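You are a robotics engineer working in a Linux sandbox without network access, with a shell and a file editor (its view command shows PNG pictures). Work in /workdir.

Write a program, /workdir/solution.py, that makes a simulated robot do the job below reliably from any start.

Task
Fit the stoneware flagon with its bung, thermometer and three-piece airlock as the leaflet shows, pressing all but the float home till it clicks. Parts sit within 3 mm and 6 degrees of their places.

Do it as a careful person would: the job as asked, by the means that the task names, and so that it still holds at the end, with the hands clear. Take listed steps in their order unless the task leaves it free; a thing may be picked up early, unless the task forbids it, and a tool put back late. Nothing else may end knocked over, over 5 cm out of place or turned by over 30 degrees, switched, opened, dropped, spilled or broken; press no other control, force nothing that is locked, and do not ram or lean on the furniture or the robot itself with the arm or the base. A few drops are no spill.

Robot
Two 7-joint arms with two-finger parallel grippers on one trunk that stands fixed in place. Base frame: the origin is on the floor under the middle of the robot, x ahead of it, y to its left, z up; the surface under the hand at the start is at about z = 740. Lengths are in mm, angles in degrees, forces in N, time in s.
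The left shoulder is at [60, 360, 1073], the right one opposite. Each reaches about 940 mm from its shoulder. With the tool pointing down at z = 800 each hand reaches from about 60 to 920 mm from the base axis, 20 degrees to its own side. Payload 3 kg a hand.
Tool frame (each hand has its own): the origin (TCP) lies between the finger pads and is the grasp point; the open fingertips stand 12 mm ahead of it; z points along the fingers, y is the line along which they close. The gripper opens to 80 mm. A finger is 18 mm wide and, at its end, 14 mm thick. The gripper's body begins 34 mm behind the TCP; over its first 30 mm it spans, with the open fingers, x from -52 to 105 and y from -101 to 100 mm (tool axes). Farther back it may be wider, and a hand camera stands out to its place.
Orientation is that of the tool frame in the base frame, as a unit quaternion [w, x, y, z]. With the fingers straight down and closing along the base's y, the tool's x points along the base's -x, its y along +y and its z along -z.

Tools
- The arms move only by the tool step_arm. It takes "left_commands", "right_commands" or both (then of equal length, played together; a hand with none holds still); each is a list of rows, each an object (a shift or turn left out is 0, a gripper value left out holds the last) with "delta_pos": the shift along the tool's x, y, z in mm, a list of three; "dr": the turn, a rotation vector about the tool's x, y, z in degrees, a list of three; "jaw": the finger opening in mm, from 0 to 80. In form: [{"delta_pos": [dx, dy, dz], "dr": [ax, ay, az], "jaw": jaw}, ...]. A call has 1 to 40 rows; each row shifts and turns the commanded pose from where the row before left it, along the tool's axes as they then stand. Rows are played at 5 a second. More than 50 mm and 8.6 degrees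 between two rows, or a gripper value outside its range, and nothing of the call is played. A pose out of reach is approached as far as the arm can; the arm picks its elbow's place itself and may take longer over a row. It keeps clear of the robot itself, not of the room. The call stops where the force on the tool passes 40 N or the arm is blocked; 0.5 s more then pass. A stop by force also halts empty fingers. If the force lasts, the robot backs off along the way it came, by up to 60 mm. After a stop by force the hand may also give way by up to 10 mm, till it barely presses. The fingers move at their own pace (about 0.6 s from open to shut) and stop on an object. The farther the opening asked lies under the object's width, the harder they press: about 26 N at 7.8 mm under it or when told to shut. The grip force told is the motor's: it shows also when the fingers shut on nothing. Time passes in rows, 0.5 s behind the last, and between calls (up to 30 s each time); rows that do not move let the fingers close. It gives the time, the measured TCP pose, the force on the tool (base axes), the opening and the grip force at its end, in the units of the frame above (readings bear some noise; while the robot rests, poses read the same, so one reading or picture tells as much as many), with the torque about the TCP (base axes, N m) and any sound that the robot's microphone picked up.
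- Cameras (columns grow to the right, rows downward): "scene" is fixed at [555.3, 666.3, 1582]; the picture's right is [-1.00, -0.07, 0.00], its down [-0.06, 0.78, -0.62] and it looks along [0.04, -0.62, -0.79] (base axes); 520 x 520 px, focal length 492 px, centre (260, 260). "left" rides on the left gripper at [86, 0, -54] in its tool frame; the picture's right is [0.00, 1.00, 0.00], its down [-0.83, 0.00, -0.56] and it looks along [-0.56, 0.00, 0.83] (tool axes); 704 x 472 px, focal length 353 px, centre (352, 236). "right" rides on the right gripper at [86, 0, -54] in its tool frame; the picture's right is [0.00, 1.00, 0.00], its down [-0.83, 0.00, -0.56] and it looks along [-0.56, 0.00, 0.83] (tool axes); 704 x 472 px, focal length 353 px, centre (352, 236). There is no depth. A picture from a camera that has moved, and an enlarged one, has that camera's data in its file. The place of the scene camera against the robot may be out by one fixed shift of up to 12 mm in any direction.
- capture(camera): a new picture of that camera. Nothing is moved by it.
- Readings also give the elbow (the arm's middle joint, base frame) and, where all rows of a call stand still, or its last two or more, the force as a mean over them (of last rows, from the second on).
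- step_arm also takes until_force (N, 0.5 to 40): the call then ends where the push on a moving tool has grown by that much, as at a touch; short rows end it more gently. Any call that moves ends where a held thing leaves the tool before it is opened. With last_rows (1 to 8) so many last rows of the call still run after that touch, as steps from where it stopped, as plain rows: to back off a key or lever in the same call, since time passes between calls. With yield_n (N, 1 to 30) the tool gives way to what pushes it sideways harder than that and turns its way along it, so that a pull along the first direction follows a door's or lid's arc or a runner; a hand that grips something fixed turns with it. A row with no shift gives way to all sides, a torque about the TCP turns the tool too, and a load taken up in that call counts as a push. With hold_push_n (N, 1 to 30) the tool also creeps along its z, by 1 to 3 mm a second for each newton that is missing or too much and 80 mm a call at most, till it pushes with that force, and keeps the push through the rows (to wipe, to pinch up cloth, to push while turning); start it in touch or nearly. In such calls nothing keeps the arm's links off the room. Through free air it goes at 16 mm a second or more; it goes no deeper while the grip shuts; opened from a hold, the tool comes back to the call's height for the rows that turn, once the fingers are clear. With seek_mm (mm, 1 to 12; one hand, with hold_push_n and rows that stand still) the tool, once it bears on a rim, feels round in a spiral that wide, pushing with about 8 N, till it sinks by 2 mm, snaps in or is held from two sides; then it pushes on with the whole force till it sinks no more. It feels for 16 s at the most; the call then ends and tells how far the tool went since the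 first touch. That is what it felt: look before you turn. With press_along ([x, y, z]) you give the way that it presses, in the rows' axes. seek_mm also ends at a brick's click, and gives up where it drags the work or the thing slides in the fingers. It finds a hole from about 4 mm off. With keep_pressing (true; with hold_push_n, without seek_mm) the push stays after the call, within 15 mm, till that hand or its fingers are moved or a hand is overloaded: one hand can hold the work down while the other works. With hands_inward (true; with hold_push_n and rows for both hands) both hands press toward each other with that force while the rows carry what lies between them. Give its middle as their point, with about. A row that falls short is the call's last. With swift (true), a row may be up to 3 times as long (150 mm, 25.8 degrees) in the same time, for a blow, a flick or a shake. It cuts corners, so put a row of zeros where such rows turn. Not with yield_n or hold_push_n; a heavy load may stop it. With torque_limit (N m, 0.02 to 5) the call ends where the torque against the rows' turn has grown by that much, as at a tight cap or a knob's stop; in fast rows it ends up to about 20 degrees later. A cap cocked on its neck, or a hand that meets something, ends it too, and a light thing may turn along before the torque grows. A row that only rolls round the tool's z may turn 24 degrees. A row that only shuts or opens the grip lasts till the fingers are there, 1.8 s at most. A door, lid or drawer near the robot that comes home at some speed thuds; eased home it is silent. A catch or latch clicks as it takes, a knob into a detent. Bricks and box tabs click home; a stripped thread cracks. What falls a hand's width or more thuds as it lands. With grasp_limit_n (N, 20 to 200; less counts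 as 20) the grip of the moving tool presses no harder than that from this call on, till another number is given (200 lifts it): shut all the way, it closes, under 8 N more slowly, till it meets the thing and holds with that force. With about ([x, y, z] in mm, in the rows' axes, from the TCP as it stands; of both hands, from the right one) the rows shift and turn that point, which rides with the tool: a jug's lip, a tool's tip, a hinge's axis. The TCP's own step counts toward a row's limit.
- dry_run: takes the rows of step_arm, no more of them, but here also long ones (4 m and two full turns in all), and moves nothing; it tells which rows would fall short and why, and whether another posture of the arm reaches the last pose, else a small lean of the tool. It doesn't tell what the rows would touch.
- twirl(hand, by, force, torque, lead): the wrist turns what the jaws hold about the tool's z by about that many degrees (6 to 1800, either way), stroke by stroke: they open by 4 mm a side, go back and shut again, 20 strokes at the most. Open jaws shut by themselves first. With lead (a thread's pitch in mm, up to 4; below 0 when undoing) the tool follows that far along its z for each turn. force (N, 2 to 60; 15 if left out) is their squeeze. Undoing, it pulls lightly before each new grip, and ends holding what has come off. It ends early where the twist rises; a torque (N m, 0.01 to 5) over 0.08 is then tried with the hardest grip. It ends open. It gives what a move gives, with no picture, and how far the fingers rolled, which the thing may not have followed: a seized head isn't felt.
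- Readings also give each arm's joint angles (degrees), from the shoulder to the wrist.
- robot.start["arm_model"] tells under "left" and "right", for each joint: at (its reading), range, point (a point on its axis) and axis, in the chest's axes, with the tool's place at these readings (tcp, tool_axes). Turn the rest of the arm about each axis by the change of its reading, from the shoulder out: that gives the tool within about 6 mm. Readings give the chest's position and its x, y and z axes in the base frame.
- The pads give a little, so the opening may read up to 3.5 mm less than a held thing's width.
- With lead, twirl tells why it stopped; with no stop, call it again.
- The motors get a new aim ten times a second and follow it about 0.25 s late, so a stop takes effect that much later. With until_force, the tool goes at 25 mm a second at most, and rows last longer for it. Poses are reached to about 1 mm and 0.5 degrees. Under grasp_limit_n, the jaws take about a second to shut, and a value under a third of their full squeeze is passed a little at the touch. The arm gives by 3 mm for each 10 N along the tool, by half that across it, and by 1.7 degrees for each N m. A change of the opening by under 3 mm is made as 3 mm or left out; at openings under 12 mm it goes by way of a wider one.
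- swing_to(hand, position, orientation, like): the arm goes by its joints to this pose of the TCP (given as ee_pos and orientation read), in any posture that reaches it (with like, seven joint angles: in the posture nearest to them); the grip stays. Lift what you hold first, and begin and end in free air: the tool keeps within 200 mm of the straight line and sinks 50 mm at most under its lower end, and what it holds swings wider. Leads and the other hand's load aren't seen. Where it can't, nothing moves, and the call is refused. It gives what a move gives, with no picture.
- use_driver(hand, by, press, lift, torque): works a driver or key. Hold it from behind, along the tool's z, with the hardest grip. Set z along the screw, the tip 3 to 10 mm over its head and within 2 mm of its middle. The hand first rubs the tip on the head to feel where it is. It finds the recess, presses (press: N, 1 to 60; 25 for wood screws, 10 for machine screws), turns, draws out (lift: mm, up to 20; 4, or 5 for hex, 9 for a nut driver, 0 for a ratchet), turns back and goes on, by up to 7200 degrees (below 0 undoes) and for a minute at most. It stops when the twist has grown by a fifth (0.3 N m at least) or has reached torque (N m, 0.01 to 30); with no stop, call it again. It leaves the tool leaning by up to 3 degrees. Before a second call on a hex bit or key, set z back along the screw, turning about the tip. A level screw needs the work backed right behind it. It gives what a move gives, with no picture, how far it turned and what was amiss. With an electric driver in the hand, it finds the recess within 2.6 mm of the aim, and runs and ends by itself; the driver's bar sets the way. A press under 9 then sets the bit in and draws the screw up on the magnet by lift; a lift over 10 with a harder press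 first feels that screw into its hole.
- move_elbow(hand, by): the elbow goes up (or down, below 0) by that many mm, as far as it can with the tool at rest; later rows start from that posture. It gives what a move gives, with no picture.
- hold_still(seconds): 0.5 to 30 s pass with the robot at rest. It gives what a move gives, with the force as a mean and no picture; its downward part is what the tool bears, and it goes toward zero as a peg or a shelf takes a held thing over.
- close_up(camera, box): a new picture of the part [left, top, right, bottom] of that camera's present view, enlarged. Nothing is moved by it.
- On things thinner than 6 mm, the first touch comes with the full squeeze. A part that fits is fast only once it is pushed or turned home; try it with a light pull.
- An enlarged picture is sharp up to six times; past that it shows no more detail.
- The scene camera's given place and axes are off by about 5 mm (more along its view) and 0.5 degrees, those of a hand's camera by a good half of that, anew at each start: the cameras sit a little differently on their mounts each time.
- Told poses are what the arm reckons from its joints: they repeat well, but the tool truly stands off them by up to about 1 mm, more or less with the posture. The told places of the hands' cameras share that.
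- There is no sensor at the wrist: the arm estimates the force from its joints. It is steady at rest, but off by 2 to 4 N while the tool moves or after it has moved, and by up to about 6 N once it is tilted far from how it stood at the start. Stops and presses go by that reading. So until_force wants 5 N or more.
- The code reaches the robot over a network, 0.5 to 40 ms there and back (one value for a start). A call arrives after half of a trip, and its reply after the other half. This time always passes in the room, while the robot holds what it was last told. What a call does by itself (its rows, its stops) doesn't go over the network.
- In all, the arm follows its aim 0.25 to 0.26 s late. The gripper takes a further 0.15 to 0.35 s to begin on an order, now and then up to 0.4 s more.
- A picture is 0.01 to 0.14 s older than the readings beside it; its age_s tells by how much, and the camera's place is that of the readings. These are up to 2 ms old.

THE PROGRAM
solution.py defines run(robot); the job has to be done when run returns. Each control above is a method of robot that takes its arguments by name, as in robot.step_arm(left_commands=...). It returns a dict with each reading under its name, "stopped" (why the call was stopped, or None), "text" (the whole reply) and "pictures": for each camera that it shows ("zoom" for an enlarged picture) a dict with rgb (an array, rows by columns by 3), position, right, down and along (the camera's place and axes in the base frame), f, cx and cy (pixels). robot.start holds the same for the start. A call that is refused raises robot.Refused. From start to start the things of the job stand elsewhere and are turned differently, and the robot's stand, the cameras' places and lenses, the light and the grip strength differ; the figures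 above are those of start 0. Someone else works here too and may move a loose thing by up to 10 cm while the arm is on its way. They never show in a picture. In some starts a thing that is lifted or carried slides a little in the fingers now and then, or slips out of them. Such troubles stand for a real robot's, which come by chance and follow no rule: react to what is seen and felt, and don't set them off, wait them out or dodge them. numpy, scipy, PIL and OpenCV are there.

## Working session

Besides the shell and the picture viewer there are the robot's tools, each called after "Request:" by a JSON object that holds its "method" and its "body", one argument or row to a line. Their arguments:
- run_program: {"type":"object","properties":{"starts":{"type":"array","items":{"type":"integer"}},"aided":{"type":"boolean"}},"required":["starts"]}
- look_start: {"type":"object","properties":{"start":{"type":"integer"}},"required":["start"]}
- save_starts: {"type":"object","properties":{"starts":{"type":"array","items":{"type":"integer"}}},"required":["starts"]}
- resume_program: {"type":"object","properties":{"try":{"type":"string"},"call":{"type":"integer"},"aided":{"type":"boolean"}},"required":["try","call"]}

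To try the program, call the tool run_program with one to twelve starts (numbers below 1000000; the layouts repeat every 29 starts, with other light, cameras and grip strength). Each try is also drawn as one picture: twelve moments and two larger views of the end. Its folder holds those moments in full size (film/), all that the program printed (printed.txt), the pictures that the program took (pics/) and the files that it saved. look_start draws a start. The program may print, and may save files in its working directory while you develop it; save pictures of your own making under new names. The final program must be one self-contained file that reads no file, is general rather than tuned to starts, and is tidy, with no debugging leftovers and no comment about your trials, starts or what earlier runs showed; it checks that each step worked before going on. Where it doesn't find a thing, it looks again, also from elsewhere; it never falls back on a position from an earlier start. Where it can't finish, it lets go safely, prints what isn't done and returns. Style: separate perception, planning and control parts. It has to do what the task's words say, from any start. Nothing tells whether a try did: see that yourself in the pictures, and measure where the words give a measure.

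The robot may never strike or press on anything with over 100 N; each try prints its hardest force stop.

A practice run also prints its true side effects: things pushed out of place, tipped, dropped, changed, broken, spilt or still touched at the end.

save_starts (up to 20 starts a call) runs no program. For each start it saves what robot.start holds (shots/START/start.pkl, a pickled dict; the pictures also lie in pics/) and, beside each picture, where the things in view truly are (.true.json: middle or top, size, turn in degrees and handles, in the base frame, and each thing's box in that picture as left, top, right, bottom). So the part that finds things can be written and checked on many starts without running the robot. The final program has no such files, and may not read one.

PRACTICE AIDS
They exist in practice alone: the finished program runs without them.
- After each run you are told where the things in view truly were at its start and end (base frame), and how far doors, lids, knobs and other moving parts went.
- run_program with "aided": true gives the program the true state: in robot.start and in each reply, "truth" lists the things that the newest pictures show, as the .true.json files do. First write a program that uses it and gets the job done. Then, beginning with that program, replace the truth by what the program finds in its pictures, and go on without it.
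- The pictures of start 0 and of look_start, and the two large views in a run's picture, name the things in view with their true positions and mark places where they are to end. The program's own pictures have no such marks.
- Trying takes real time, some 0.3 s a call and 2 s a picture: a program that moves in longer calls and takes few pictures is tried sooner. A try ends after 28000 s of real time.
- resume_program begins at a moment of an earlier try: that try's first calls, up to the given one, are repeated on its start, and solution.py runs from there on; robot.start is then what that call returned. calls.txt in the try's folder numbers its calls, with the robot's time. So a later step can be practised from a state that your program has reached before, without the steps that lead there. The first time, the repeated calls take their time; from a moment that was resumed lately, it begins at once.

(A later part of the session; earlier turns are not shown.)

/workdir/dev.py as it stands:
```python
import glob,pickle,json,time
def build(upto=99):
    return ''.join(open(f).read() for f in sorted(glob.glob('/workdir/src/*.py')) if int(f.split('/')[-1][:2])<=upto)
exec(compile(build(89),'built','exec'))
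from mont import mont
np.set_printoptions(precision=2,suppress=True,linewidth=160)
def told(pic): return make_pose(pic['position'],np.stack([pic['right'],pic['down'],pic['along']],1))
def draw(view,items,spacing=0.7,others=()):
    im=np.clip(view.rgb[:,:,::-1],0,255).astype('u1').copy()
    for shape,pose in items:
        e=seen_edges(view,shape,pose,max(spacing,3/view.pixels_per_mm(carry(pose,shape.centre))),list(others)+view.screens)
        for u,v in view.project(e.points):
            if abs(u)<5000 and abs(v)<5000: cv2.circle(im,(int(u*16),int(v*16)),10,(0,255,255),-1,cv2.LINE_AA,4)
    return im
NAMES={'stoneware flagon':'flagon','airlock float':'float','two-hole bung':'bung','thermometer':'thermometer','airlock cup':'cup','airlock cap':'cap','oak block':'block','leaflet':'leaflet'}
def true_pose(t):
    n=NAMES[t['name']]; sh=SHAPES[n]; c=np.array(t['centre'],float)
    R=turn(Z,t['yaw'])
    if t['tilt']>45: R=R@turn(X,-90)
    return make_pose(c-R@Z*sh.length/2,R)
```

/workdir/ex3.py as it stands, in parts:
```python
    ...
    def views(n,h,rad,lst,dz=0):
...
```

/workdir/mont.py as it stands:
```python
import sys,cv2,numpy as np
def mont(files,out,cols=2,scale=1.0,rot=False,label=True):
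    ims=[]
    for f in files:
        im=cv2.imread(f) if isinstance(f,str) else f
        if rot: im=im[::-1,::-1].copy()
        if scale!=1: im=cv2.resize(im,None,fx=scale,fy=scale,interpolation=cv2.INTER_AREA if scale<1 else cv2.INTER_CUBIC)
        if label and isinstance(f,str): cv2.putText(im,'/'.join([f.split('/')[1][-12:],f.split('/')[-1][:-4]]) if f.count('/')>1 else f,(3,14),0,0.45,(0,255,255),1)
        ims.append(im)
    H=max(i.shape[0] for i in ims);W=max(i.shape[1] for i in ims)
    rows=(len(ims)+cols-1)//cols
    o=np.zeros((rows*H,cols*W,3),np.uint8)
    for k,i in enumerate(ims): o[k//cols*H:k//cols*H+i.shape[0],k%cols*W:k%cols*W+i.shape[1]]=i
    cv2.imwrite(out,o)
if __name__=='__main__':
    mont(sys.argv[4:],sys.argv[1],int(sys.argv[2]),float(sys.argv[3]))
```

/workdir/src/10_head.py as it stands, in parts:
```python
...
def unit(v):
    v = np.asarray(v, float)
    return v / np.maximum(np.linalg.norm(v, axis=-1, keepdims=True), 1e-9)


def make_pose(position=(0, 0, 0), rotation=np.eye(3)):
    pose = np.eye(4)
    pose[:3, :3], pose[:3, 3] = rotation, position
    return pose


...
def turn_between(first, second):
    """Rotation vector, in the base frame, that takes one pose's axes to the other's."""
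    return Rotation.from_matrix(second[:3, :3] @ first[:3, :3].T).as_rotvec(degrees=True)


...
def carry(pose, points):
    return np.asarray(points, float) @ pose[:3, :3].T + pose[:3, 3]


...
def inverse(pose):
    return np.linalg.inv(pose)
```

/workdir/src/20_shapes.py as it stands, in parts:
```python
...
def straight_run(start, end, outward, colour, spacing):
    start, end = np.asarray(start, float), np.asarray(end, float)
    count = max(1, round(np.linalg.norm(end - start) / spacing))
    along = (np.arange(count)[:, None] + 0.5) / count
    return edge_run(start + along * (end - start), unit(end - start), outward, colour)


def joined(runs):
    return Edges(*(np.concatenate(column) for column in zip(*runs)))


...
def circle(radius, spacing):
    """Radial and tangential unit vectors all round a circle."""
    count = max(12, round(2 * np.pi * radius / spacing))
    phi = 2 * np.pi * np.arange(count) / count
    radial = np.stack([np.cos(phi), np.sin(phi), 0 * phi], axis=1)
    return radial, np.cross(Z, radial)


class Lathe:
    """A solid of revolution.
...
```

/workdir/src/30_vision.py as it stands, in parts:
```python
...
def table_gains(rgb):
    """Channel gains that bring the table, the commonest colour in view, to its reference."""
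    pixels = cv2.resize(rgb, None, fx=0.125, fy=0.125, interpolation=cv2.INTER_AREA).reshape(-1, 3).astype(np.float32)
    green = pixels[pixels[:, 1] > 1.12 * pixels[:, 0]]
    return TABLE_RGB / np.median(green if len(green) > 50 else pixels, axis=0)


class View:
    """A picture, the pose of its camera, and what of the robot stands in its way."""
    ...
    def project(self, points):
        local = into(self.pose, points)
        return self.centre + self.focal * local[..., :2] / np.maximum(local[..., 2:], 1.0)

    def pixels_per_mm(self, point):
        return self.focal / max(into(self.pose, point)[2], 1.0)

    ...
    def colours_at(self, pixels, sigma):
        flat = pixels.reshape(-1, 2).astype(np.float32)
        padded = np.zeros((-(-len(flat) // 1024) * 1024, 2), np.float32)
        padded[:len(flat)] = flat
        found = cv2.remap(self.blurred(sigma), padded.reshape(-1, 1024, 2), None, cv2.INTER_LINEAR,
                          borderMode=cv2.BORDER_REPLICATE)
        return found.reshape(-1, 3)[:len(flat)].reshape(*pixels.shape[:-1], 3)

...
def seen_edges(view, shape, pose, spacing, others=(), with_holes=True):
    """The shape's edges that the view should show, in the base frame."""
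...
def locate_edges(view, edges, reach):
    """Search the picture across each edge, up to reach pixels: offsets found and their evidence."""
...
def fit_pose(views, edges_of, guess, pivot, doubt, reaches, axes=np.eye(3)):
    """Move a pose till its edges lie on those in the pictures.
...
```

Request:
{"method": "run_program", "body": {
  "starts": [0,1,2,3,4,5],
  "aided": true
}}

```text
start 0: the program ran to its end; ended at 57 s after 62 calls; force stops 0; side effects: none; picture: runs/013_start0/film.png
truly, at the start (base frame, mm): stoneware flagon middle [636.0, -10.0, 799.0], turned -31.0 degrees; airlock float middle [776.0, -110.0, 759.0], turned -88.0 degrees; two-hole bung middle [518.0, 187.0, 755.0], turned 42.0 degrees; thermometer middle [788.0, -262.0, 800.0], turned -120.0 degrees; airlock cup middle [668.0, -186.0, 756.0], turned 139.0 degrees; airlock cap middle [629.0, 372.0, 747.0], turned 54.0 degrees; oak block middle [806.0, -230.0, 758.0], turned -120.0 degrees
truly, at the end (base frame, mm): stoneware flagon middle [636.0, -10.0, 799.0], turned -31.0 degrees; airlock float middle [776.0, -110.0, 759.0], turned -88.0 degrees; two-hole bung middle [518.0, 187.0, 755.0], turned 42.0 degrees; thermometer middle [788.0, -262.0, 800.0], turned -120.0 degrees; airlock cup middle [668.0, -186.0, 756.0], turned 139.0 degrees; airlock cap middle [629.0, 372.0, 747.0], turned 54.0 degrees; oak block middle [806.0, -230.0, 758.0], turned -120.0 degrees; leaflet middle [930.0, 182.0, 873.0], turned -107.0 degrees
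 -0.1 -0.4] ang 0.48 F [-3.1, 1.4, 2.1] w 79.6 stop None t 22.1
move left [ 518.   188.4 1020. ] err [ 0.1 -0.2  0.9] ang 0.2 F [-1.0, 0.6, -0.5] w 79.6 stop None t 23.4
move left [ 628.  373. 1020.] err [-0.8  0.5  0.1] ang 0.22 F [-2.4, 0.4, 0.1] w 79.6 stop None t 25.2
move left [628.  373.  883.3] err [ 0.4 -0.7 -0.5] ang 0.32 F [-0.4, 0.2, 0.3] w 79.6 stop None t 26.5
move left [ 628.  373. 1020.] err [0.3 0.7 0.4] ang 0.24 F [0.0, -0.2, 0.8] w 79.6 stop None t 27.9
move left [ 634.6  -10.  1020. ] err [-0.9  0.2 -1.1] ang 0.28 F [-2.2, 1.8, 1.7] w 79.6 stop None t 30.4
move left [634.6 -10.  994.3] err [-0.3 -0.5  1.4] ang 0.56 F [-4.0, 3.9, 0.8] w 79.6 stop None t 31.1
move left [ 634.6  -10.  1020. ] err [ 0.3  0.2 -1.1] ang 0.32 F [-0.7, 1.2, -0.8] w 79.6 stop None t 31.8
move left [ 636.    -8.6 1020. ] err [-0.1 -0.   0.5] ang 0.41 F [-2.5, 1.6, -1.1] w 79.6 stop None t 34.7
move left [636.   -8.6 994.3] err [-0.3 -1.3  0.7] ang 0.61 F [-1.1, -0.7, 0.2] w 79.6 stop None t 35.6
move left [ 636.    -8.6 1020. ] err [ 0.   0.7 -0.2] ang 0.16 F [-2.1, -1.0, 0.6] w 79.6 stop None t 36.4
move left [ 380.  430. 1120.] err [1.5 0.1 0.4] ang 0.43 F [-1.4, 1.7, -1.1] w 79.6 stop None t 40.3
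move right [ 617.7  -41.8 1020. ] err [ 0.1  0.2 -0.3] ang 0.19 F [-1.6, -1.8, -1.8] w 80.1 stop None t 43.3
move right [617.7 -41.8 970.3] err [ 0.3 -0.   0.2] ang 0.15 F [-1.2, -1.0, 1.0] w 80.1 stop None t 44.2
move right [ 617.7  -41.8 1020. ] err [ 0.  -0.4 -0.8] ang 0.15 F [-0.8, -1.2, -1.0] w 80.1 stop None t 45.2
move right [ 778.7 -265.4 1020. ] err [0.  1.2 1.3] ang 0.49 F [-1.2, -0.6, -0.7] w 80.1 stop None t 47.1
move right [ 778.7 -265.4  964.5] err [ 0.9 -1.2 -0.8] ang 0.38 F [0.2, -0.1, 0.5] w 80.1 stop None t 48.0
move right [ 778.7 -265.4 1020. ] err [-0.4  0.5 -0.1] ang 0.32 F [0.1, 0.6, -0.4] w 80.1 stop None t 48.9
move right [ 665.2 -190.9 1020. ] err [-0.4 -0.5  0.5] ang 0.15 F [0.7, -1.2, -0.4] w 80.1 stop None t 50.6
move right [ 665.2 -190.9  901.4] err [0.7 0.4 0.2] ang 0.15 F [-0.9, -0.8, 0.5] w 80.1 stop None t 51.8
move right [ 665.2 -190.9 1020. ] err [-0.7 -0.1  0.1] ang 0.25 F [0.0, 0.0, -0.4] w 80.1 stop None t 52.9
move right [ 770.3 -110.  1020. ] err [ 0.3 -0.1 -0.3] ang 0.36 F [-0.7, -1.4, -0.9] w 80.1 stop None t 55.0
move right [ 770.3 -110.   904.4] err [-0.   1.   0.7] ang 0.43 F [-1.0, 0.9, -1.1] w 80.1 stop None t 56.1
move right [ 770.3 -110.  1020. ] err [ 0.6  0.4 -0.5] ang 0.34 F [-0.6, -1.8, -0.4] w 80.1 stop None t 57.3

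start 1: the program ran to its end; ended at 63 s after 62 calls; force stops 0; side effects: none; picture: runs/013_start1/film.png
truly, at the start (base frame, mm): stoneware flagon middle [701.0, -81.0, 799.0], turned 74.0 degrees; airlock float middle [390.0, 30.0, 759.0], turned -40.0 degrees; two-hole bung middle [701.0, 174.0, 755.0], turned 178.0 degrees; thermometer middle [739.0, -358.0, 800.0], turned -104.0 degrees; airlock cup middle [522.0, -120.0, 756.0], turned -17.0 degrees; airlock cap middle [556.0, 22.0, 747.0], turned -113.0 degrees; oak block middle [747.0, -322.0, 758.0], turned -104.0 degrees
truly, at the end (base frame, mm): stoneware flagon middle [701.0, -81.0, 799.0], turned 74.0 degrees; airlock float middle [390.0, 30.0, 759.0], turned -40.0 degrees; two-hole bung middle [701.0, 174.0, 755.0], turned 178.0 degrees; thermometer middle [739.0, -358.0, 800.0], turned -104.0 degrees; airlock cup middle [522.0, -120.0, 756.0], turned -17.0 degrees; airlock cap middle [556.0, 22.0, 747.0], turned -113.0 degrees
err [ 0.6 -0.   0.9] ang 0.2 F [-0.2, -1.1, 0.8] w 80.0 stop None t 25.8
move left [ 701.   175.4 1020. ] err [-0.3  0.9 -0.7] ang 0.57 F [0.0, 0.6, -0.6] w 80.0 stop None t 27.2
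move left [ 555.   23. 1020.] err [ 0.3 -0.2 -0.7] ang 0.37 F [0.3, -0.5, -1.1] w 80.0 stop None t 28.9
move left [555.   23.  883.3] err [-0.4 -0.9  0.8] ang 0.18 F [-0.4, -1.1, 0.9] w 80.0 stop None t 30.2
move left [ 555.   23. 1020.] err [0.4 0.7 0.1] ang 0.35 F [0.2, -1.0, -0.2] w 80.0 stop None t 31.6
move left [ 699.6  -81.  1020. ] err [-0.4 -0.2 -1.5] ang 0.38 F [-0.6, 0.0, -1.3] w 80.0 stop None t 33.5
move left [699.6 -81.  994.3] err [-0.1  0.5 -0. ] ang 0.26 F [-0.4, -0.4, -0.3] w 80.0 stop None t 34.4
move left [ 699.6  -81.  1020. ] err [ 0.3 -1.   0.2] ang 0.6 F [-0.2, -0.4, 0.1] w 80.0 stop None t 35.1
move left [ 701.   -79.6 1020. ] err [ 0.3  1.  -0.3] ang 0.23 F [-0.5, 0.5, 1.5] w 80.0 stop None t 38.0
move left [701.  -79.6 994.3] err [-0.1 -0.4  0.8] ang 0.44 F [-0.4, 1.1, 0.5] w 80.0 stop None t 38.7
move left [ 701.   -79.6 1020. ] err [ 0.2 -0.1 -0.3] ang 0.14 F [0.2, 1.4, 0.9] w 80.0 stop None t 39.6
move left [ 380.  430. 1120.] err [-0.2  0.3 -0.3] ang 0.26 F [0.5, -0.1, 0.5] w 80.0 stop None t 43.3
move right [ 682.7 -112.8 1020. ] err [0.  0.1 0.7] ang 0.25 F [0.4, -0.8, 1.3] w 80.0 stop None t 46.2
move right [ 682.7 -112.8  970.3] err [ 0.4 -0.4  0.2] ang 0.48 F [-1.5, -1.0, 1.9] w 80.0 stop None t 47.2
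move right [ 682.7 -112.8 1020. ] err [-0.2  0.6  0.1] ang 0.49 F [-0.1, 1.6, 1.9] w 80.0 stop None t 48.3
move right [ 729.7 -361.4 1020. ] err [-0.8 -0.4 -0.9] ang 0.41 F [1.6, -0.3, 0.8] w 80.0 stop None t 50.3
move right [ 729.7 -361.4  964.5] err [-0.2 -0.1 -0.4] ang 0.38 F [0.3, 0.6, 1.4] w 80.0 stop None t 51.2
move right [ 729.7 -361.4 1020. ] err [-0.2 -0.   0.5] ang 0.64 F [0.6, -0.4, 0.5] w 80.0 stop None t 52.2
move right [ 519.2 -124.9 1020. ] err [ 1.8 -0.2  1.4] ang 0.5 F [-0.4, -0.6, 0.7] w 80.0 stop None t 55.1
move right [ 519.2 -124.9  901.4] err [-1.3 -0.2  0.5] ang 0.15 F [-0.3, -0.6, 0.3] w 80.0 stop None t 57.2
move right [ 519.2 -124.9 1020. ] err [-0.1 -0.3 -0.1] ang 0.49 F [0.6, 1.5, 0.1] w 80.0 stop None t 58.4
move right [ 384.3   30.  1020. ] err [ 0.5  1.1 -0.4] ang 0.38 F [0.8, 0.3, -0.6] w 80.0 stop None t 60.5
move right [384.3  30.  904.4] err [-0.   0.9  0.8] ang 0.26 F [-0.5, 0.3, 0.7] w 80.0 stop None t 61.6
move right [ 384.3   30.  1020. ] err [ 0.5 -0.1 -0.1] ang 0.26 F [0.0, 0.0, 0.9] w 80.0 stop None t 62.7

start 2: the program ran to its end; ended at 56 s after 62 calls; force stops 0; side effects: none; picture: runs/013_start2/film.png
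truly, at the start (base frame, mm): stoneware flagon middle [604.0, 107.0, 799.0], turned -111.0 degrees; airlock float middle [679.0, 246.0, 759.0], turned -51.0 degrees; two-hole bung middle [641.0, 317.0, 755.0], turned 18.0 degrees; thermometer middle [626.0, -115.0, 800.0], turned -77.0 degrees; airlock cup middle [746.0, -91.0, 756.0], turned -38.0 degrees; airlock cap middle [565.0, 418.0, 747.0], turned 9.0 degrees; oak block middle [617.0, -79.0, 758.0], turned -77.0 degrees
truly, at the end (base frame, mm): stoneware flagon middle [604.0, 107.0, 799.0], turned -111.0 degrees; airlock float middle [679.0, 246.0, 759.0], turned -51.0 degrees; two-hole bung middle [641.0, 317.0, 755.0], turned 18.0 degrees; thermometer middle [626.0, -115.0, 800.0], turned -77.0 degrees; airlock cup middle [746.0, -91.0, 756.0], turned -38.0 degrees; airlock cap middle [565.0, 418.0, 747.0], turned 9.0 degrees; oak block middle [617.0, -79.0, 758.0], turned -77.0 degrees; leaflet middle [866.0, 430.0, 873.0], turned -87.0 degrees
.1 -0.3] ang 0.18 F [-0.9, -1.9, 1.7] w 79.9 stop None t 22.7
move left [ 641.   318.4 1020. ] err [-0.4  0.1  1. ] ang 0.23 F [1.7, -0.4, 1.2] w 79.9 stop None t 24.2
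move left [ 564.  419. 1020.] err [ 0.2 -0.  -0.2] ang 0.4 F [1.5, -2.2, 2.8] w 79.9 stop None t 25.9
move left [564.  419.  883.3] err [-0.3 -0.   0.7] ang 0.38 F [-0.3, -2.0, 2.5] w 79.9 stop None t 27.3
move left [ 564.  419. 1020.] err [0.4 0.9 0.2] ang 0.53 F [1.2, -2.3, 1.6] w 79.9 stop None t 28.6
move left [ 602.6  107.  1020. ] err [-0.1 -1.4  0.8] ang 0.28 F [1.1, 1.1, 1.0] w 79.9 stop None t 30.9
move left [602.6 107.  994.3] err [-0.4  1.1  0.9] ang 0.47 F [0.8, 1.1, 1.2] w 79.9 stop None t 31.7
move left [ 602.6  107.  1020. ] err [-0.4 -0.5 -1.2] ang 0.43 F [1.1, 0.9, 1.6] w 79.9 stop None t 32.4
move left [ 604.   108.4 1020. ] err [0.6 0.7 0.3] ang 0.44 F [0.8, -0.6, 1.7] w 79.9 stop None t 35.5
move left [604.  108.4 994.3] err [ 0.  -0.7 -0.3] ang 0.23 F [0.6, -1.0, 1.2] w 79.9 stop None t 36.2
move left [ 604.   108.4 1020. ] err [-0.5  0.1 -0.1] ang 0.49 F [1.0, -1.8, 1.0] w 79.9 stop None t 37.0
move left [ 380.  430. 1120.] err [ 1.4  1.6 -0.3] ang 0.47 F [2.5, -2.0, 2.2] w 79.9 stop None t 40.0
move right [ 585.7   75.2 1020. ] err [-2.1  0.8  0.2] ang 0.43 F [-1.4, -0.8, 1.6] w 79.9 stop None t 43.3
move right [585.7  75.2 970.3] err [ 0.2 -0.3 -0. ] ang 0.31 F [0.1, 0.6, 2.6] w 79.9 stop None t 44.2
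move right [ 585.7   75.2 1020. ] err [ 0.1 -0.   0.2] ang 0.65 F [0.0, 1.2, -0.2] w 79.9 stop None t 45.2
move right [ 616.7 -118.4 1020. ] err [-1.1  0.1 -1.1] ang 0.74 F [0.1, -0.1, 1.5] w 79.9 stop None t 46.9
move right [ 616.7 -118.4  964.5] err [ 0.1 -0.1  0.1] ang 0.49 F [0.6, 0.7, 1.3] w 79.9 stop None t 47.8
move right [ 616.7 -118.4 1020. ] err [ 0.4 -0.3 -0.1] ang 0.32 F [1.3, -1.1, -1.7] w 79.9 stop None t 48.8
move right [ 743.2  -95.9 1020. ] err [-0.2 -0.6  0.5] ang 0.41 F [-1.5, -0.1, 0.9] w 79.9 stop None t 50.3
move right [743.2 -95.9 901.4] err [ 0.2 -0.4  0.5] ang 0.28 F [-0.8, -0.2, 1.8] w 79.9 stop None t 51.4
move right [ 743.2  -95.9 1020. ] err [-0.7 -0.4 -0.6] ang 0.25 F [0.1, -0.6, 0.5] w 79.9 stop None t 52.6
move right [ 673.3  246.  1020. ] err [  27.5 -141.6   -0.6] ang 24.82 F [-0.5, -1.0, -0.2] w 79.9 stop None t 54.6
move right [673.3 246.  904.4] err [  23.5 -133.9  107. ] ang 23.18 F [0.0, -0.7, 0.1] w 79.9 stop None t 55.3
move right [ 673.3  246.  1020. ] err [  22.9 -133.2   -8.8] ang 22.85 F [0.1, 0.7, 0.1] w 79.9 stop None t 56.1

start 3: the program ran to its end; ended at 60 s after 62 calls; force stops 0; side effects: none; picture: runs/013_start3/film.png
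truly, at the start (base frame, mm): stoneware flagon middle [498.0, 5.0, 799.0], turned -89.0 degrees; airlock float middle [787.0, 136.0, 759.0], turned 161.0 degrees; two-hole bung middle [691.0, 85.0, 755.0], turned 112.0 degrees; thermometer middle [671.0, -217.0, 800.0], turned -73.0 degrees; airlock cup middle [546.0, -260.0, 756.0], turned 20.0 degrees; airlock cap middle [566.0, 250.0, 747.0], turned 115.0 degrees; oak block middle [660.0, -182.0, 758.0], turned -73.0 degrees; leaflet middle [941.0, 123.0, 873.0], turned -87.0 degrees
truly, at the end (base frame, mm): stoneware flagon middle [498.0, 5.0, 799.0], turned -89.0 degrees; airlock float middle [787.0, 136.0, 759.0], turned 161.0 degrees; two-hole bung middle [691.0, 85.0, 755.0], turned 112.0 degrees; thermometer middle [671.0, -217.0, 800.0], turned -73.0 degrees; airlock cup middle [546.0, -260.0, 756.0], turned 20.0 degrees; airlock cap middle [566.0, 250.0, 747.0], turned 115.0 degrees; leaflet middle [941.0, 123.0, 873.0], turned -87.0 degrees; oak block middle [660.0, -182.0, 758.0], turned -73.0 degrees
.9 -0.9  0.3] ang 0.23 F [-0.7, 0.6, 1.1] w 80.0 stop None t 22.8
move left [ 691.    86.4 1020. ] err [ 0.4  0.5 -1. ] ang 0.3 F [-1.0, -0.1, -0.2] w 80.0 stop None t 24.2
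move left [ 565.  251. 1020.] err [-1.5 -0.7  1.6] ang 0.72 F [0.9, -1.3, 1.1] w 80.0 stop None t 25.9
move left [565.  251.  883.3] err [ 0.  -0.2 -0.1] ang 0.23 F [-0.6, -0.1, 2.7] w 80.0 stop None t 27.2
move left [ 565.  251. 1020.] err [0.4 0.3 0.2] ang 0.23 F [-0.5, 0.1, 0.6] w 80.0 stop None t 28.7
move left [ 496.6    5.  1020. ] err [-0.8  1.2  0.2] ang 0.36 F [0.1, -0.4, 1.5] w 80.0 stop None t 31.4
move left [496.6   5.  994.3] err [-0.7 -0.3  0.2] ang 0.41 F [1.3, 1.1, 0.2] w 80.0 stop None t 32.8
move left [ 496.6    5.  1020. ] err [ 0.  -0.4  0.1] ang 0.43 F [0.0, 1.1, 0.7] w 80.0 stop None t 33.7
move left [ 498.     6.4 1020. ] err [ 0.5  0.4 -0.1] ang 0.41 F [-1.6, -0.5, 0.5] w 80.0 stop None t 36.6
move left [498.    6.4 994.3] err [-0.9 -0.   0.1] ang 0.23 F [-1.0, -0.1, 1.5] w 80.0 stop None t 37.4
move left [ 498.     6.4 1020. ] err [ 0.6  0.2 -0.4] ang 0.18 F [-0.1, 0.0, 0.2] w 80.0 stop None t 38.1
move left [ 380.  430. 1120.] err [ 0.5 -2.1  1.6] ang 0.28 F [-1.0, -0.3, 0.1] w 80.0 stop None t 41.8
move right [ 479.7  -26.8 1020. ] err [ 1.8 -1.1  0. ] ang 0.39 F [0.8, 0.6, -1.2] w 80.0 stop None t 45.2
move right [479.7 -26.8 970.3] err [0.4 0.3 0.2] ang 0.31 F [0.6, -0.6, 0.8] w 80.0 stop None t 46.9
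move right [ 479.7  -26.8 1020. ] err [ 0.4 -0.   0.7] ang 0.24 F [2.4, 0.2, 0.7] w 80.0 stop None t 47.8
move right [ 661.7 -220.4 1020. ] err [-0.7 -0.7 -1.3] ang 0.35 F [-0.4, -0.4, -0.8] w 80.0 stop None t 49.7
move right [ 661.7 -220.4  964.5] err [0.3 0.4 0.4] ang 0.17 F [0.4, -2.4, 0.8] w 80.0 stop None t 50.6
move right [ 661.7 -220.4 1020. ] err [-0.6 -0.6 -0.7] ang 0.27 F [0.8, -0.6, -2.8] w 80.0 stop None t 51.6
move right [ 543.2 -264.9 1020. ] err [-0.4  1.  -0.1] ang 0.41 F [-0.1, -1.5, -1.9] w 80.0 stop None t 53.3
move right [ 543.2 -264.9  901.4] err [0.5 0.1 0.6] ang 0.23 F [1.2, 0.0, 1.4] w 80.0 stop None t 54.4
move right [ 543.2 -264.9 1020. ] err [-0.3 -0.4 -0.5] ang 0.55 F [2.4, -0.1, -1.8] w 80.0 stop None t 55.6
move right [ 781.3  136.  1020. ] err [-49.2 -80.1   0.1] ang 12.05 F [0.3, -0.7, -2.1] w 80.0 stop None t 58.5
move right [781.3 136.  904.4] err [-48.7 -79.9 114.5] ang 12.07 F [1.0, -0.6, -0.5] w 80.0 stop None t 59.2
move right [ 781.3  136.  1020. ] err [-49.1 -78.9  -1.3] ang 12.07 F [0.7, 0.2, 0.7] w 80.0 stop None t 59.9

start 4: the program ran to its end; ended at 58 s after 62 calls; force stops 0; side effects: none; picture: runs/013_start4/film.png
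truly, at the start (base frame, mm): stoneware flagon middle [467.0, 16.0, 799.0], turned 89.0 degrees; airlock float middle [628.0, 233.0, 759.0], turned 16.0 degrees; two-hole bung middle [707.0, 84.0, 755.0], turned -81.0 degrees; thermometer middle [602.0, -287.0, 800.0], turned -116.0 degrees; airlock cup middle [725.0, -188.0, 756.0], turned 171.0 degrees; airlock cap middle [805.0, -36.0, 747.0], turned -94.0 degrees; oak block middle [618.0, -254.0, 758.0], turned -116.0 degrees
truly, at the end (base frame, mm): stoneware flagon middle [467.0, 16.0, 799.0], turned 89.0 degrees; airlock float middle [628.0, 233.0, 759.0], turned 16.0 degrees; two-hole bung middle [707.0, 84.0, 755.0], turned -81.0 degrees; airlock cup middle [725.0, -188.0, 756.0], turned 171.0 degrees; airlock cap middle [805.0, -36.0, 747.0], turned -94.0 degrees; leaflet middle [899.0, 306.0, 873.0], turned -96.0 degrees
] ang 0.28 F [-0.2, 0.5, 0.8] w 79.6 stop None t 22.8
move left [ 707.    85.4 1020. ] err [ 0.5  0.8 -0.5] ang 0.46 F [0.0, 1.0, -2.2] w 79.6 stop None t 24.2
move left [ 804.  -35. 1020.] err [-35.2  44.9   0.3] ang 16.85 F [-0.9, 0.6, -3.1] w 79.6 stop None t 26.5
move left [804.  -35.  883.3] err [-34.2  41.  125. ] ang 15.26 F [-0.5, 0.2, -0.9] w 79.6 stop None t 28.0
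move left [ 804.  -35. 1020.] err [-34.2  41.  -11.6] ang 14.75 F [-0.3, -0.3, -1.1] w 79.6 stop None t 28.8
move left [ 465.6   16.  1020. ] err [-0.3  1.  -0.5] ang 0.66 F [1.6, -1.6, -1.2] w 79.6 stop None t 31.5
move left [465.6  16.  994.3] err [-0.6 -1.  -0.1] ang 0.36 F [1.0, -1.3, -2.3] w 79.6 stop None t 32.2
move left [ 465.6   16.  1020. ] err [ 1.   0.  -0.4] ang 0.16 F [-1.1, 0.8, -3.6] w 79.6 stop None t 33.0
move left [ 467.    17.4 1020. ] err [-0.6  0.1 -0.3] ang 0.23 F [-0.5, -0.3, -1.4] w 79.6 stop None t 36.0
move left [467.   17.4 994.3] err [-0.4 -0.1  0.3] ang 0.16 F [-1.7, 1.4, 1.1] w 79.6 stop None t 36.7
move left [ 467.    17.4 1020. ] err [ 0.7  0.5 -0.1] ang 0.2 F [0.1, 0.2, -0.6] w 79.6 stop None t 37.5
move left [ 380.  430. 1120.] err [-0.5  0.9 -0.5] ang 0.51 F [-0.4, -2.5, -1.0] w 79.6 stop None t 40.4
move right [ 448.7  -15.8 1020. ] err [-0.6 -0.3  0.3] ang 0.15 F [-0.1, 1.0, 1.4] w 80.0 stop None t 43.2
move right [448.7 -15.8 970.3] err [ 0.5  0.1 -0.8] ang 0.18 F [1.1, 0.1, 2.6] w 80.0 stop None t 44.1
move right [ 448.7  -15.8 1020. ] err [0.3 0.3 1. ] ang 0.6 F [-0.1, 0.9, -0.8] w 80.0 stop None t 45.1
move right [ 592.7 -290.4 1020. ] err [ 0.1 -0.6  1. ] ang 0.32 F [1.8, 1.2, 0.5] w 80.0 stop None t 47.3
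move right [ 592.7 -290.4  964.5] err [0.2 0.5 0.3] ang 0.62 F [-0.4, 0.9, 2.0] w 80.0 stop None t 48.2
move right [ 592.7 -290.4 1020. ] err [-0.2 -0.1 -0.7] ang 0.35 F [-0.6, 0.6, 0.7] w 80.0 stop None t 49.2
move right [ 722.2 -192.9 1020. ] err [0.6 0.  0.7] ang 0.36 F [-0.1, -0.5, -0.2] w 80.0 stop None t 51.1
move right [ 722.2 -192.9  901.4] err [-0.3  0.  -0.4] ang 0.44 F [0.2, 1.2, 1.7] w 80.0 stop None t 52.2
move right [ 722.2 -192.9 1020. ] err [-0.3 -0.1 -0.8] ang 0.32 F [0.2, 1.5, 1.4] w 80.0 stop None t 53.4
move right [ 622.3  233.  1020. ] err [  9.1 -46.7   1.4] ang 6.54 F [-0.8, 1.2, 2.2] w 80.0 stop None t 56.1
move right [622.3 233.  904.4] err [  3.  -24.4  58.4] ang 3.34 F [-0.8, 0.7, 1.1] w 80.0 stop None t 57.3
move right [ 622.3  233.  1020. ] err [  3.1 -24.2 -55.1] ang 3.35 F [-0.9, 1.9, 1.4] w 80.0 stop None t 58.1

start 5: the program ran to its end; ended at 58 s after 62 calls; force stops 0; side effects: none; picture: runs/013_start5/film.png
truly, at the start (base frame, mm): stoneware flagon middle [646.0, 18.0, 799.0], turned -8.0 degrees; airlock float middle [760.0, 105.0, 759.0], turned 6.0 degrees; two-hole bung middle [664.0, 259.0, 755.0], turned 62.0 degrees; thermometer middle [581.0, -201.0, 800.0], turned -66.0 degrees; airlock cup middle [811.0, -200.0, 756.0], turned 39.0 degrees; airlock cap middle [535.0, 237.0, 747.0], turned 131.0 degrees; oak block middle [566.0, -167.0, 758.0], turned -66.0 degrees
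truly, at the end (base frame, mm): stoneware flagon middle [646.0, 18.0, 799.0], turned -8.0 degrees; airlock float middle [760.0, 105.0, 759.0], turned 6.0 degrees; two-hole bung middle [664.0, 259.0, 755.0], turned 62.0 degrees; thermometer middle [581.0, -201.0, 800.0], turned -66.0 degrees; airlock cup middle [811.0, -200.0, 756.0], turned 39.0 degrees; airlock cap middle [535.0, 237.0, 747.0], turned 131.0 degrees; leaflet middle [925.0, 181.0, 873.0], turned -99.0 degrees; oak block middle [566.0, -167.0, 758.0], turned -66.0 degrees
0.1 0.7] ang 0.36 F [0.0, 2.0, -1.0] w 79.9 stop None t 22.6
move left [ 664.   260.4 1020. ] err [ 0.7 -0.2 -1. ] ang 0.3 F [0.8, 1.0, 0.0] w 79.9 stop None t 24.0
move left [ 534.  238. 1020.] err [-0.2 -0.6 -0.2] ang 0.37 F [-0.2, 1.9, -0.6] w 79.9 stop None t 25.7
move left [534.  238.  883.3] err [-0.3  0.7  0.2] ang 0.03 F [-0.2, 0.5, 0.1] w 79.9 stop None t 27.1
move left [ 534.  238. 1020.] err [-0.1 -0.8  0.9] ang 0.03 F [0.4, 0.0, 0.6] w 79.9 stop None t 28.5
move left [ 644.6   18.  1020. ] err [-0.3 -0.4 -1.1] ang 0.49 F [-0.4, 1.6, -0.4] w 79.9 stop None t 30.4
move left [644.6  18.  994.3] err [0.3 0.4 0.2] ang 0.43 F [0.9, 1.4, 0.3] w 79.9 stop None t 31.1
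move left [ 644.6   18.  1020. ] err [ 0.4 -0.1  0.4] ang 0.28 F [-0.5, 1.2, 0.9] w 79.9 stop None t 32.0
move left [ 646.    19.4 1020. ] err [ 0.   0.1 -0.5] ang 0.65 F [-0.7, 0.9, -1.7] w 79.9 stop None t 34.9
move left [646.   19.4 994.3] err [-1.1 -0.6  0.4] ang 0.0 F [0.4, 0.1, 0.3] w 79.9 stop None t 35.6
move left [ 646.    19.4 1020. ] err [ 0.5  1.  -0.8] ang 0.18 F [1.2, 0.5, -0.2] w 79.9 stop None t 36.4
move left [ 380.  430. 1120.] err [-2.3 -1.5 -1.5] ang 0.43 F [2.5, 1.7, 0.3] w 79.9 stop None t 39.5
move right [ 627.7  -13.8 1020. ] err [ 0.7 -0.8  0. ] ang 0.17 F [0.6, 0.9, -0.7] w 79.9 stop None t 43.4
move right [627.7 -13.8 970.3] err [0.  1.  0.7] ang 0.17 F [-1.3, -0.7, 1.5] w 79.9 stop None t 45.1
move right [ 627.7  -13.8 1020. ] err [-0.6  0.1  0.3] ang 0.56 F [1.4, 0.6, -0.7] w 79.9 stop None t 46.2
move right [ 571.7 -204.4 1020. ] err [-0.8  0.5 -0.1] ang 0.54 F [0.6, 1.8, -0.9] w 79.9 stop None t 47.9
move right [ 571.7 -204.4  964.5] err [ 0.6 -0.8 -0.3] ang 0.46 F [-0.6, 0.0, 1.3] w 79.9 stop None t 48.8
move right [ 571.7 -204.4 1020. ] err [-0.5  0.2  0.5] ang 0.36 F [0.0, 0.1, -1.7] w 79.9 stop None t 49.9
move right [ 808.2 -204.9 1020. ] err [ 0.1 -1.2 -0.7] ang 0.5 F [-1.0, -0.1, -0.2] w 79.9 stop None t 51.7
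move right [ 808.2 -204.9  901.4] err [ 1.4 -0.3 -0.7] ang 0.44 F [0.2, 0.4, -0.5] w 79.9 stop None t 52.9
move right [ 808.2 -204.9 1020. ] err [-0.4  0.3 -0.5] ang 0.28 F [-0.7, 2.3, -0.1] w 79.9 stop None t 54.1
move right [ 754.3  105.  1020. ] err [  19.9 -124.9    0.3] ang 24.24 F [0.5, -1.0, 0.5] w 79.9 stop None t 56.0
move right [754.3 105.  904.4] err [  15.5 -109.6  100.9] ang 20.98 F [0.6, 0.8, 0.4] w 79.9 stop None t 57.0
move right [ 754.3  105.  1020. ] err [  14.6 -104.8  -15. ] ang 20.04 F [1.4, 0.6, -1.3] w 79.9 stop None t 57.8
```

```bash
cd /workdir; python3 - <<'E'
from dev import *
ims=[]
for s in (1,4):
    D=pickle.load(open(f'runs/013_start{s}/data.pkl','rb'))
    ims+=[D['finger'][i][3]['rgb'][:,:,::-1] for i in (0,5,9)]
mont(ims,'v/b.png',3,0.8)
E
```

```text
(no output)
```

View /workdir/v/b.png

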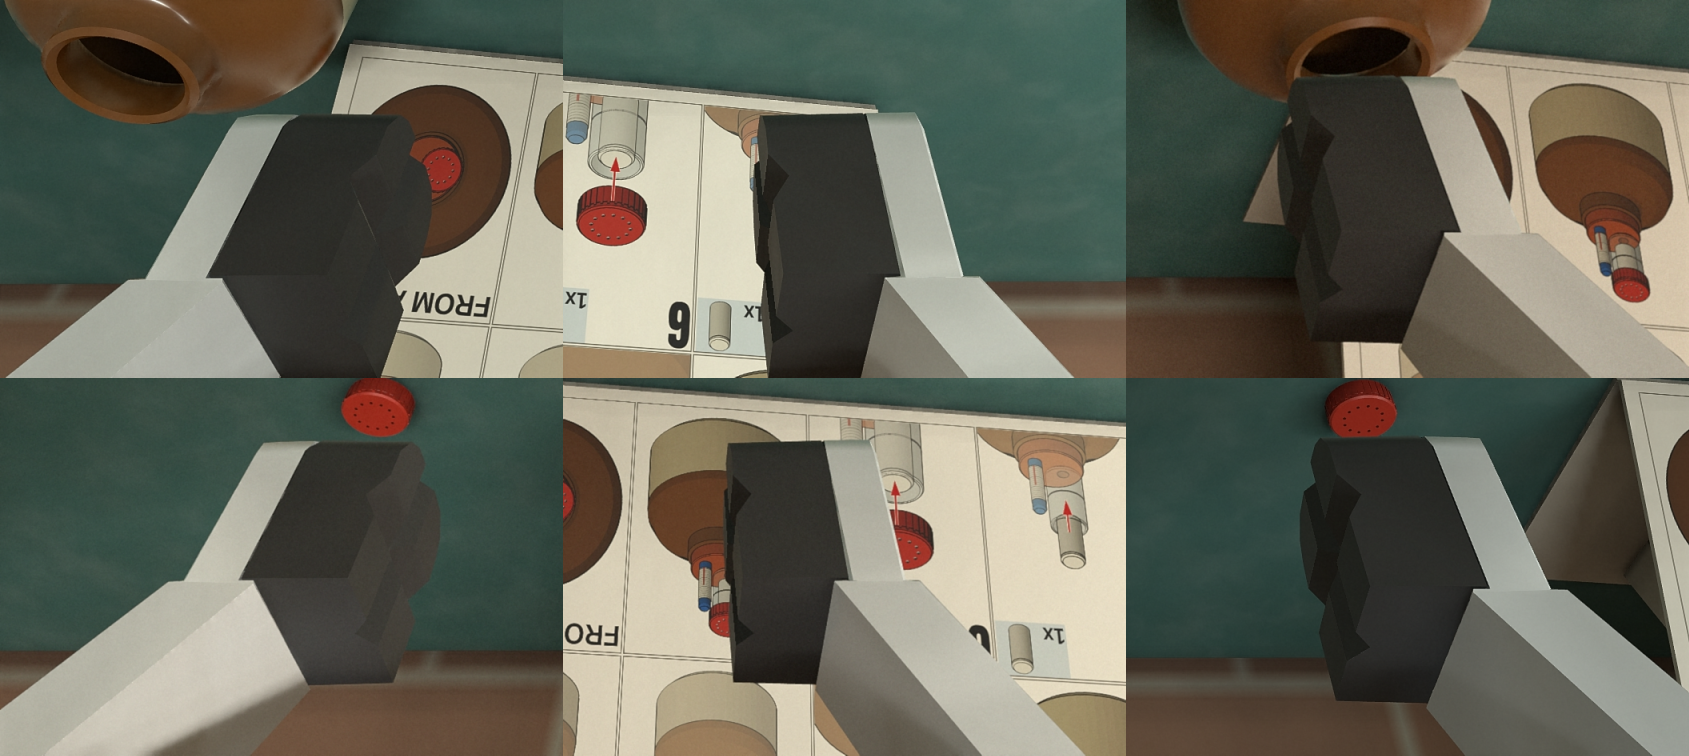

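```bash
cd /workdir; cat > t7.py <<'E'
from dev import *
M=dict(seam=9.2,outer=13.8,tip=9.7,rear=-5.4,heel=8.0)
def groups(g):
    out=[]
    for sd in (-1,1):
        P=lambda x,y,z:[x,sd*(g+y),z]
        out+=[('seam',straight_run(P(8.75,M['seam'],-4),P(8.75,M['seam'],7),sd*Y,'pad',0.5)),
              ('tip',straight_run(P(8.75,2.5,M['tip']),P(8.75,8,M['tip']),Z,'pad',0.25)),
              ('rear',straight_run(P(-8.75,3,M['rear']),P(-8.75,7,M['rear']),-X,'pad',0.25)),
              ('heel',straight_run(P(7,M['heel'],-5.4),P(-7,M['heel'],-5.4),sd*Y,'pad',0.7)),
              ('outer',straight_run(P(8.75,M['outer'],-4),P(8.75,M['outer'],7),sd*Y,'white',0.5))]
    return out
def edges_of(v,pose):
    e=joined([r for n,r in groups(v.g)])
    return Edges(carry(pose,e.points),e.tangents@pose[:3,:3].T,e.outward@pose[:3,:3].T,e.colours)
DS={s:pickle.load(open(f'runs/013_start{s}/data.pkl','rb')) for s in range(6)}
for it in range(3):
  allres={}; mounts={}
  for s,D in DS.items():
    for k,h in enumerate(HANDS):
        G=table_gains(D['survey'][k][2]['rgb']); views=[]
        for _,(p,R),g,pic in D['finger'][6*k:6*k+6]:
            v=View(pic,inverse(make_pose(p,R))@told(pic),G); v.g=g; views.append(v)
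        pose,share=fit_pose(views,edges_of,np.eye(4),views[0].eye,(3,3,3,.3,.3,.3),(7,5,3,2,1,.5,.3))
        mounts[s,h]=inverse(pose)
        if it==2: print(s,h,round(share,2),views[0].eye,carry(inverse(pose),views[0].eye)-views[0].eye,turn_between(pose,np.eye(4)),views[0].focal)
        for v in views:
            v.pose=inverse(pose)@v.pose; v.eye=v.pose[:3,3]
            for j,(n,e) in enumerate(groups(v.g)):
                px,nr,f,ev=locate_edges(v,e,12)
                if (ev>.3).mean()>.5: allres.setdefault((n,round(v.g/5)*5,j//5),[]).append(np.median(f[ev>.3])/v.pixels_per_mm(e.points[0]))
  for n in M:
    r={k[1:]:(round(float(np.median(x)),2),round(float(np.std(x)),2)) for k,x in sorted(allres.items()) if k[0]==n}
    m=np.mean([x[0] for x in r.values()])
    if it==2: print(n,r)
    M[n]+=m*dict(seam=1,outer=1,heel=1,tip=1.2,rear=-1.1)[n]
  print(M)
pickle.dump(mounts,open('v/mounts.pkl','wb'))
E
python3 t7.py
```

```text
{'seam': np.float64(9.155), 'outer': np.float64(13.940000000000001), 'tip': np.float64(9.638), 'rear': np.float64(-5.341333333333334), 'heel': np.float64(7.998333333333333)}
{'seam': np.float64(9.156666666666666), 'outer': np.float64(13.971666666666668), 'tip': np.float64(9.628), 'rear': np.float64(-5.3340000000000005), 'heel': np.float64(8.0)}
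0 left 1.0 [ 87.3    0.17 -54.1 ] [ 2.77 -0.63  0.03] [-0.04  0.2   0.16] 1279.9
0 right 0.96 [ 87.2   0.7 -54.1] [ 0.29  1.15 -0.99] [-0.18  0.05  0.4 ] 1279.9
1 left 1.0 [ 87.3  -0.1 -54. ] [-0.09 -0.99  3.88] [-0.05  0.09  0.07] 1279.9
1 right 0.92 [ 87.5   0.7 -53.7] [-2.71  0.07  1.5 ] [-0.05  0.02  0.09] 1279.9
2 left 1.0 [ 87.4  -0.4 -54.3] [-1.36 -0.37 -1.01] [ 0.07 -0.12  0.16] 1279.9
2 right 1.0 [ 87.51   0.97 -53.93] [-1.99 -1.39  1.41] [ 0.08  0.01 -0.07] 1279.9
3 left 1.0 [ 87.5   -0.23 -54.1 ] [2.07 0.73 0.48] [-0.12  0.18 -0.  ] 1279.9
3 right 0.95 [ 87.3    0.97 -54.  ] [-2.72  0.54  0.77] [-0.02 -0.13  0.08] 1279.9
4 left 0.99 [ 87.4   0.  -54.1] [ 3.13  1.45 -4.32] [ 0.04 -0.1   0.22] 1279.9
4 right 0.84 [ 87.39   0.7  -54.27] [-4.11 -3.46  0.93] [-0.19 -0.07 -0.3 ] 1279.9
5 left 0.91 [ 87.5   0.1 -54.2] [-1.5  -3.44 -2.37] [ 0.07 -0.01 -0.03] 1279.9
5 right 0.99 [ 87.2   0.7 -53.9] [-0.41 -1.74 -1.87] [-0.5   0.02  0.13] 1279.9
seam {(10, 0): (0.1, 0.05), (10, 1): (0.07, 0.05), (25, 0): (-0.01, 0.07), (25, 1): (0.02, 0.03), (40, 0): (-0.06, 0.08), (40, 1): (-0.08, 0.09)}
outer {(10, 0): (0.1, 0.07), (10, 1): (0.1, 0.07), (25, 0): (-0.02, 0.07), (25, 1): (0.01, 0.05), (40, 0): (-0.07, 0.07), (40, 1): (-0.09, 0.11)}
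tip {(10, 0): (0.0, 0.08), (10, 1): (-0.0, 0.03), (25, 0): (-0.0, 0.05), (25, 1): (-0.0, 0.06), (40, 0): (-0.01, 0.14), (40, 1): (0.02, 0.09)}
rear {(10, 0): (-0.02, 0.23), (10, 1): (-0.02, 0.03), (25, 0): (-0.01, 0.04), (25, 1): (0.01, 0.11), (40, 0): (0.02, 0.1), (40, 1): (0.0, 0.1)}
heel {(10, 0): (-0.0, 0.04), (10, 1): (-0.02, 0.04), (25, 0): (0.01, 0.06), (25, 1): (0.02, 0.04), (40, 0): (0.02, 0.13), (40, 1): (-0.0, 0.03)}
{'seam': np.float64(9.163333333333332), 'outer': np.float64(13.976666666666668), 'tip': np.float64(9.63), 'rear': np.float64(-5.330333333333334), 'heel': np.float64(8.005)}
```

```bash
cd /workdir; cat >> dev.py <<'E'
MOUNTS=pickle.load(open('/workdir/v/mounts.pkl','rb'))
def cview(s,h,pr,pic,G):
    T=make_pose(*pr); return View(pic,T@MOUNTS[s,h]@inverse(T)@told(pic),G)
E
cat > t8.py <<'E'
from dev import *
d=pickle.load(open('runs/004_start0/views.pkl','rb'))
s=pickle.load(open('shots/0/start.pkl','rb'))
G={h:table_gains(s['pictures'][h]['rgb']) for h in HANDS}
# silhouette of the side view in (r,z)
n,h,pr,pic=d[15]; v=cview(0,h,pr,pic,G[h])
c=np.array([636,-10,740.]); e=v.eye-c; e[2]=0; side=unit(np.cross(Z,e))
rr,zz=np.meshgrid(np.arange(-85,85,.125),np.arange(125,-8,-.125))
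P=c+rr[...,None]*side+zz[...,None]*Z
im=np.clip(v.colours_at(v.project(P),.7)[:,:,::-1]*1.3,0,255).astype('u1').copy()
sh=Lathe([(0,0,"cream"),(70,0,"cream"),(74,4,"cream"),(74,70,"glaze"),(68,84,"glaze"),(52,96,"glaze"),(34,102,"glaze"),(29.7,104,"glaze"),(29.7,118,"glaze"),(0,118,None)])
ed=seen_edges(v,sh,make_pose(c),1.0)
w=unit(ed.points-v.eye); t=((c-v.eye)@unit(e))/(w@unit(e)); Q=v.eye+w*t[:,None]-c
for q in Q: cv2.circle(im,(int((q@side+85)*8),int((125-q[2])*8)),1,(0,255,255),-1)
cv2.imwrite('v/b.png',im)
E
python3 t8.py
```

```text
(no output)
```

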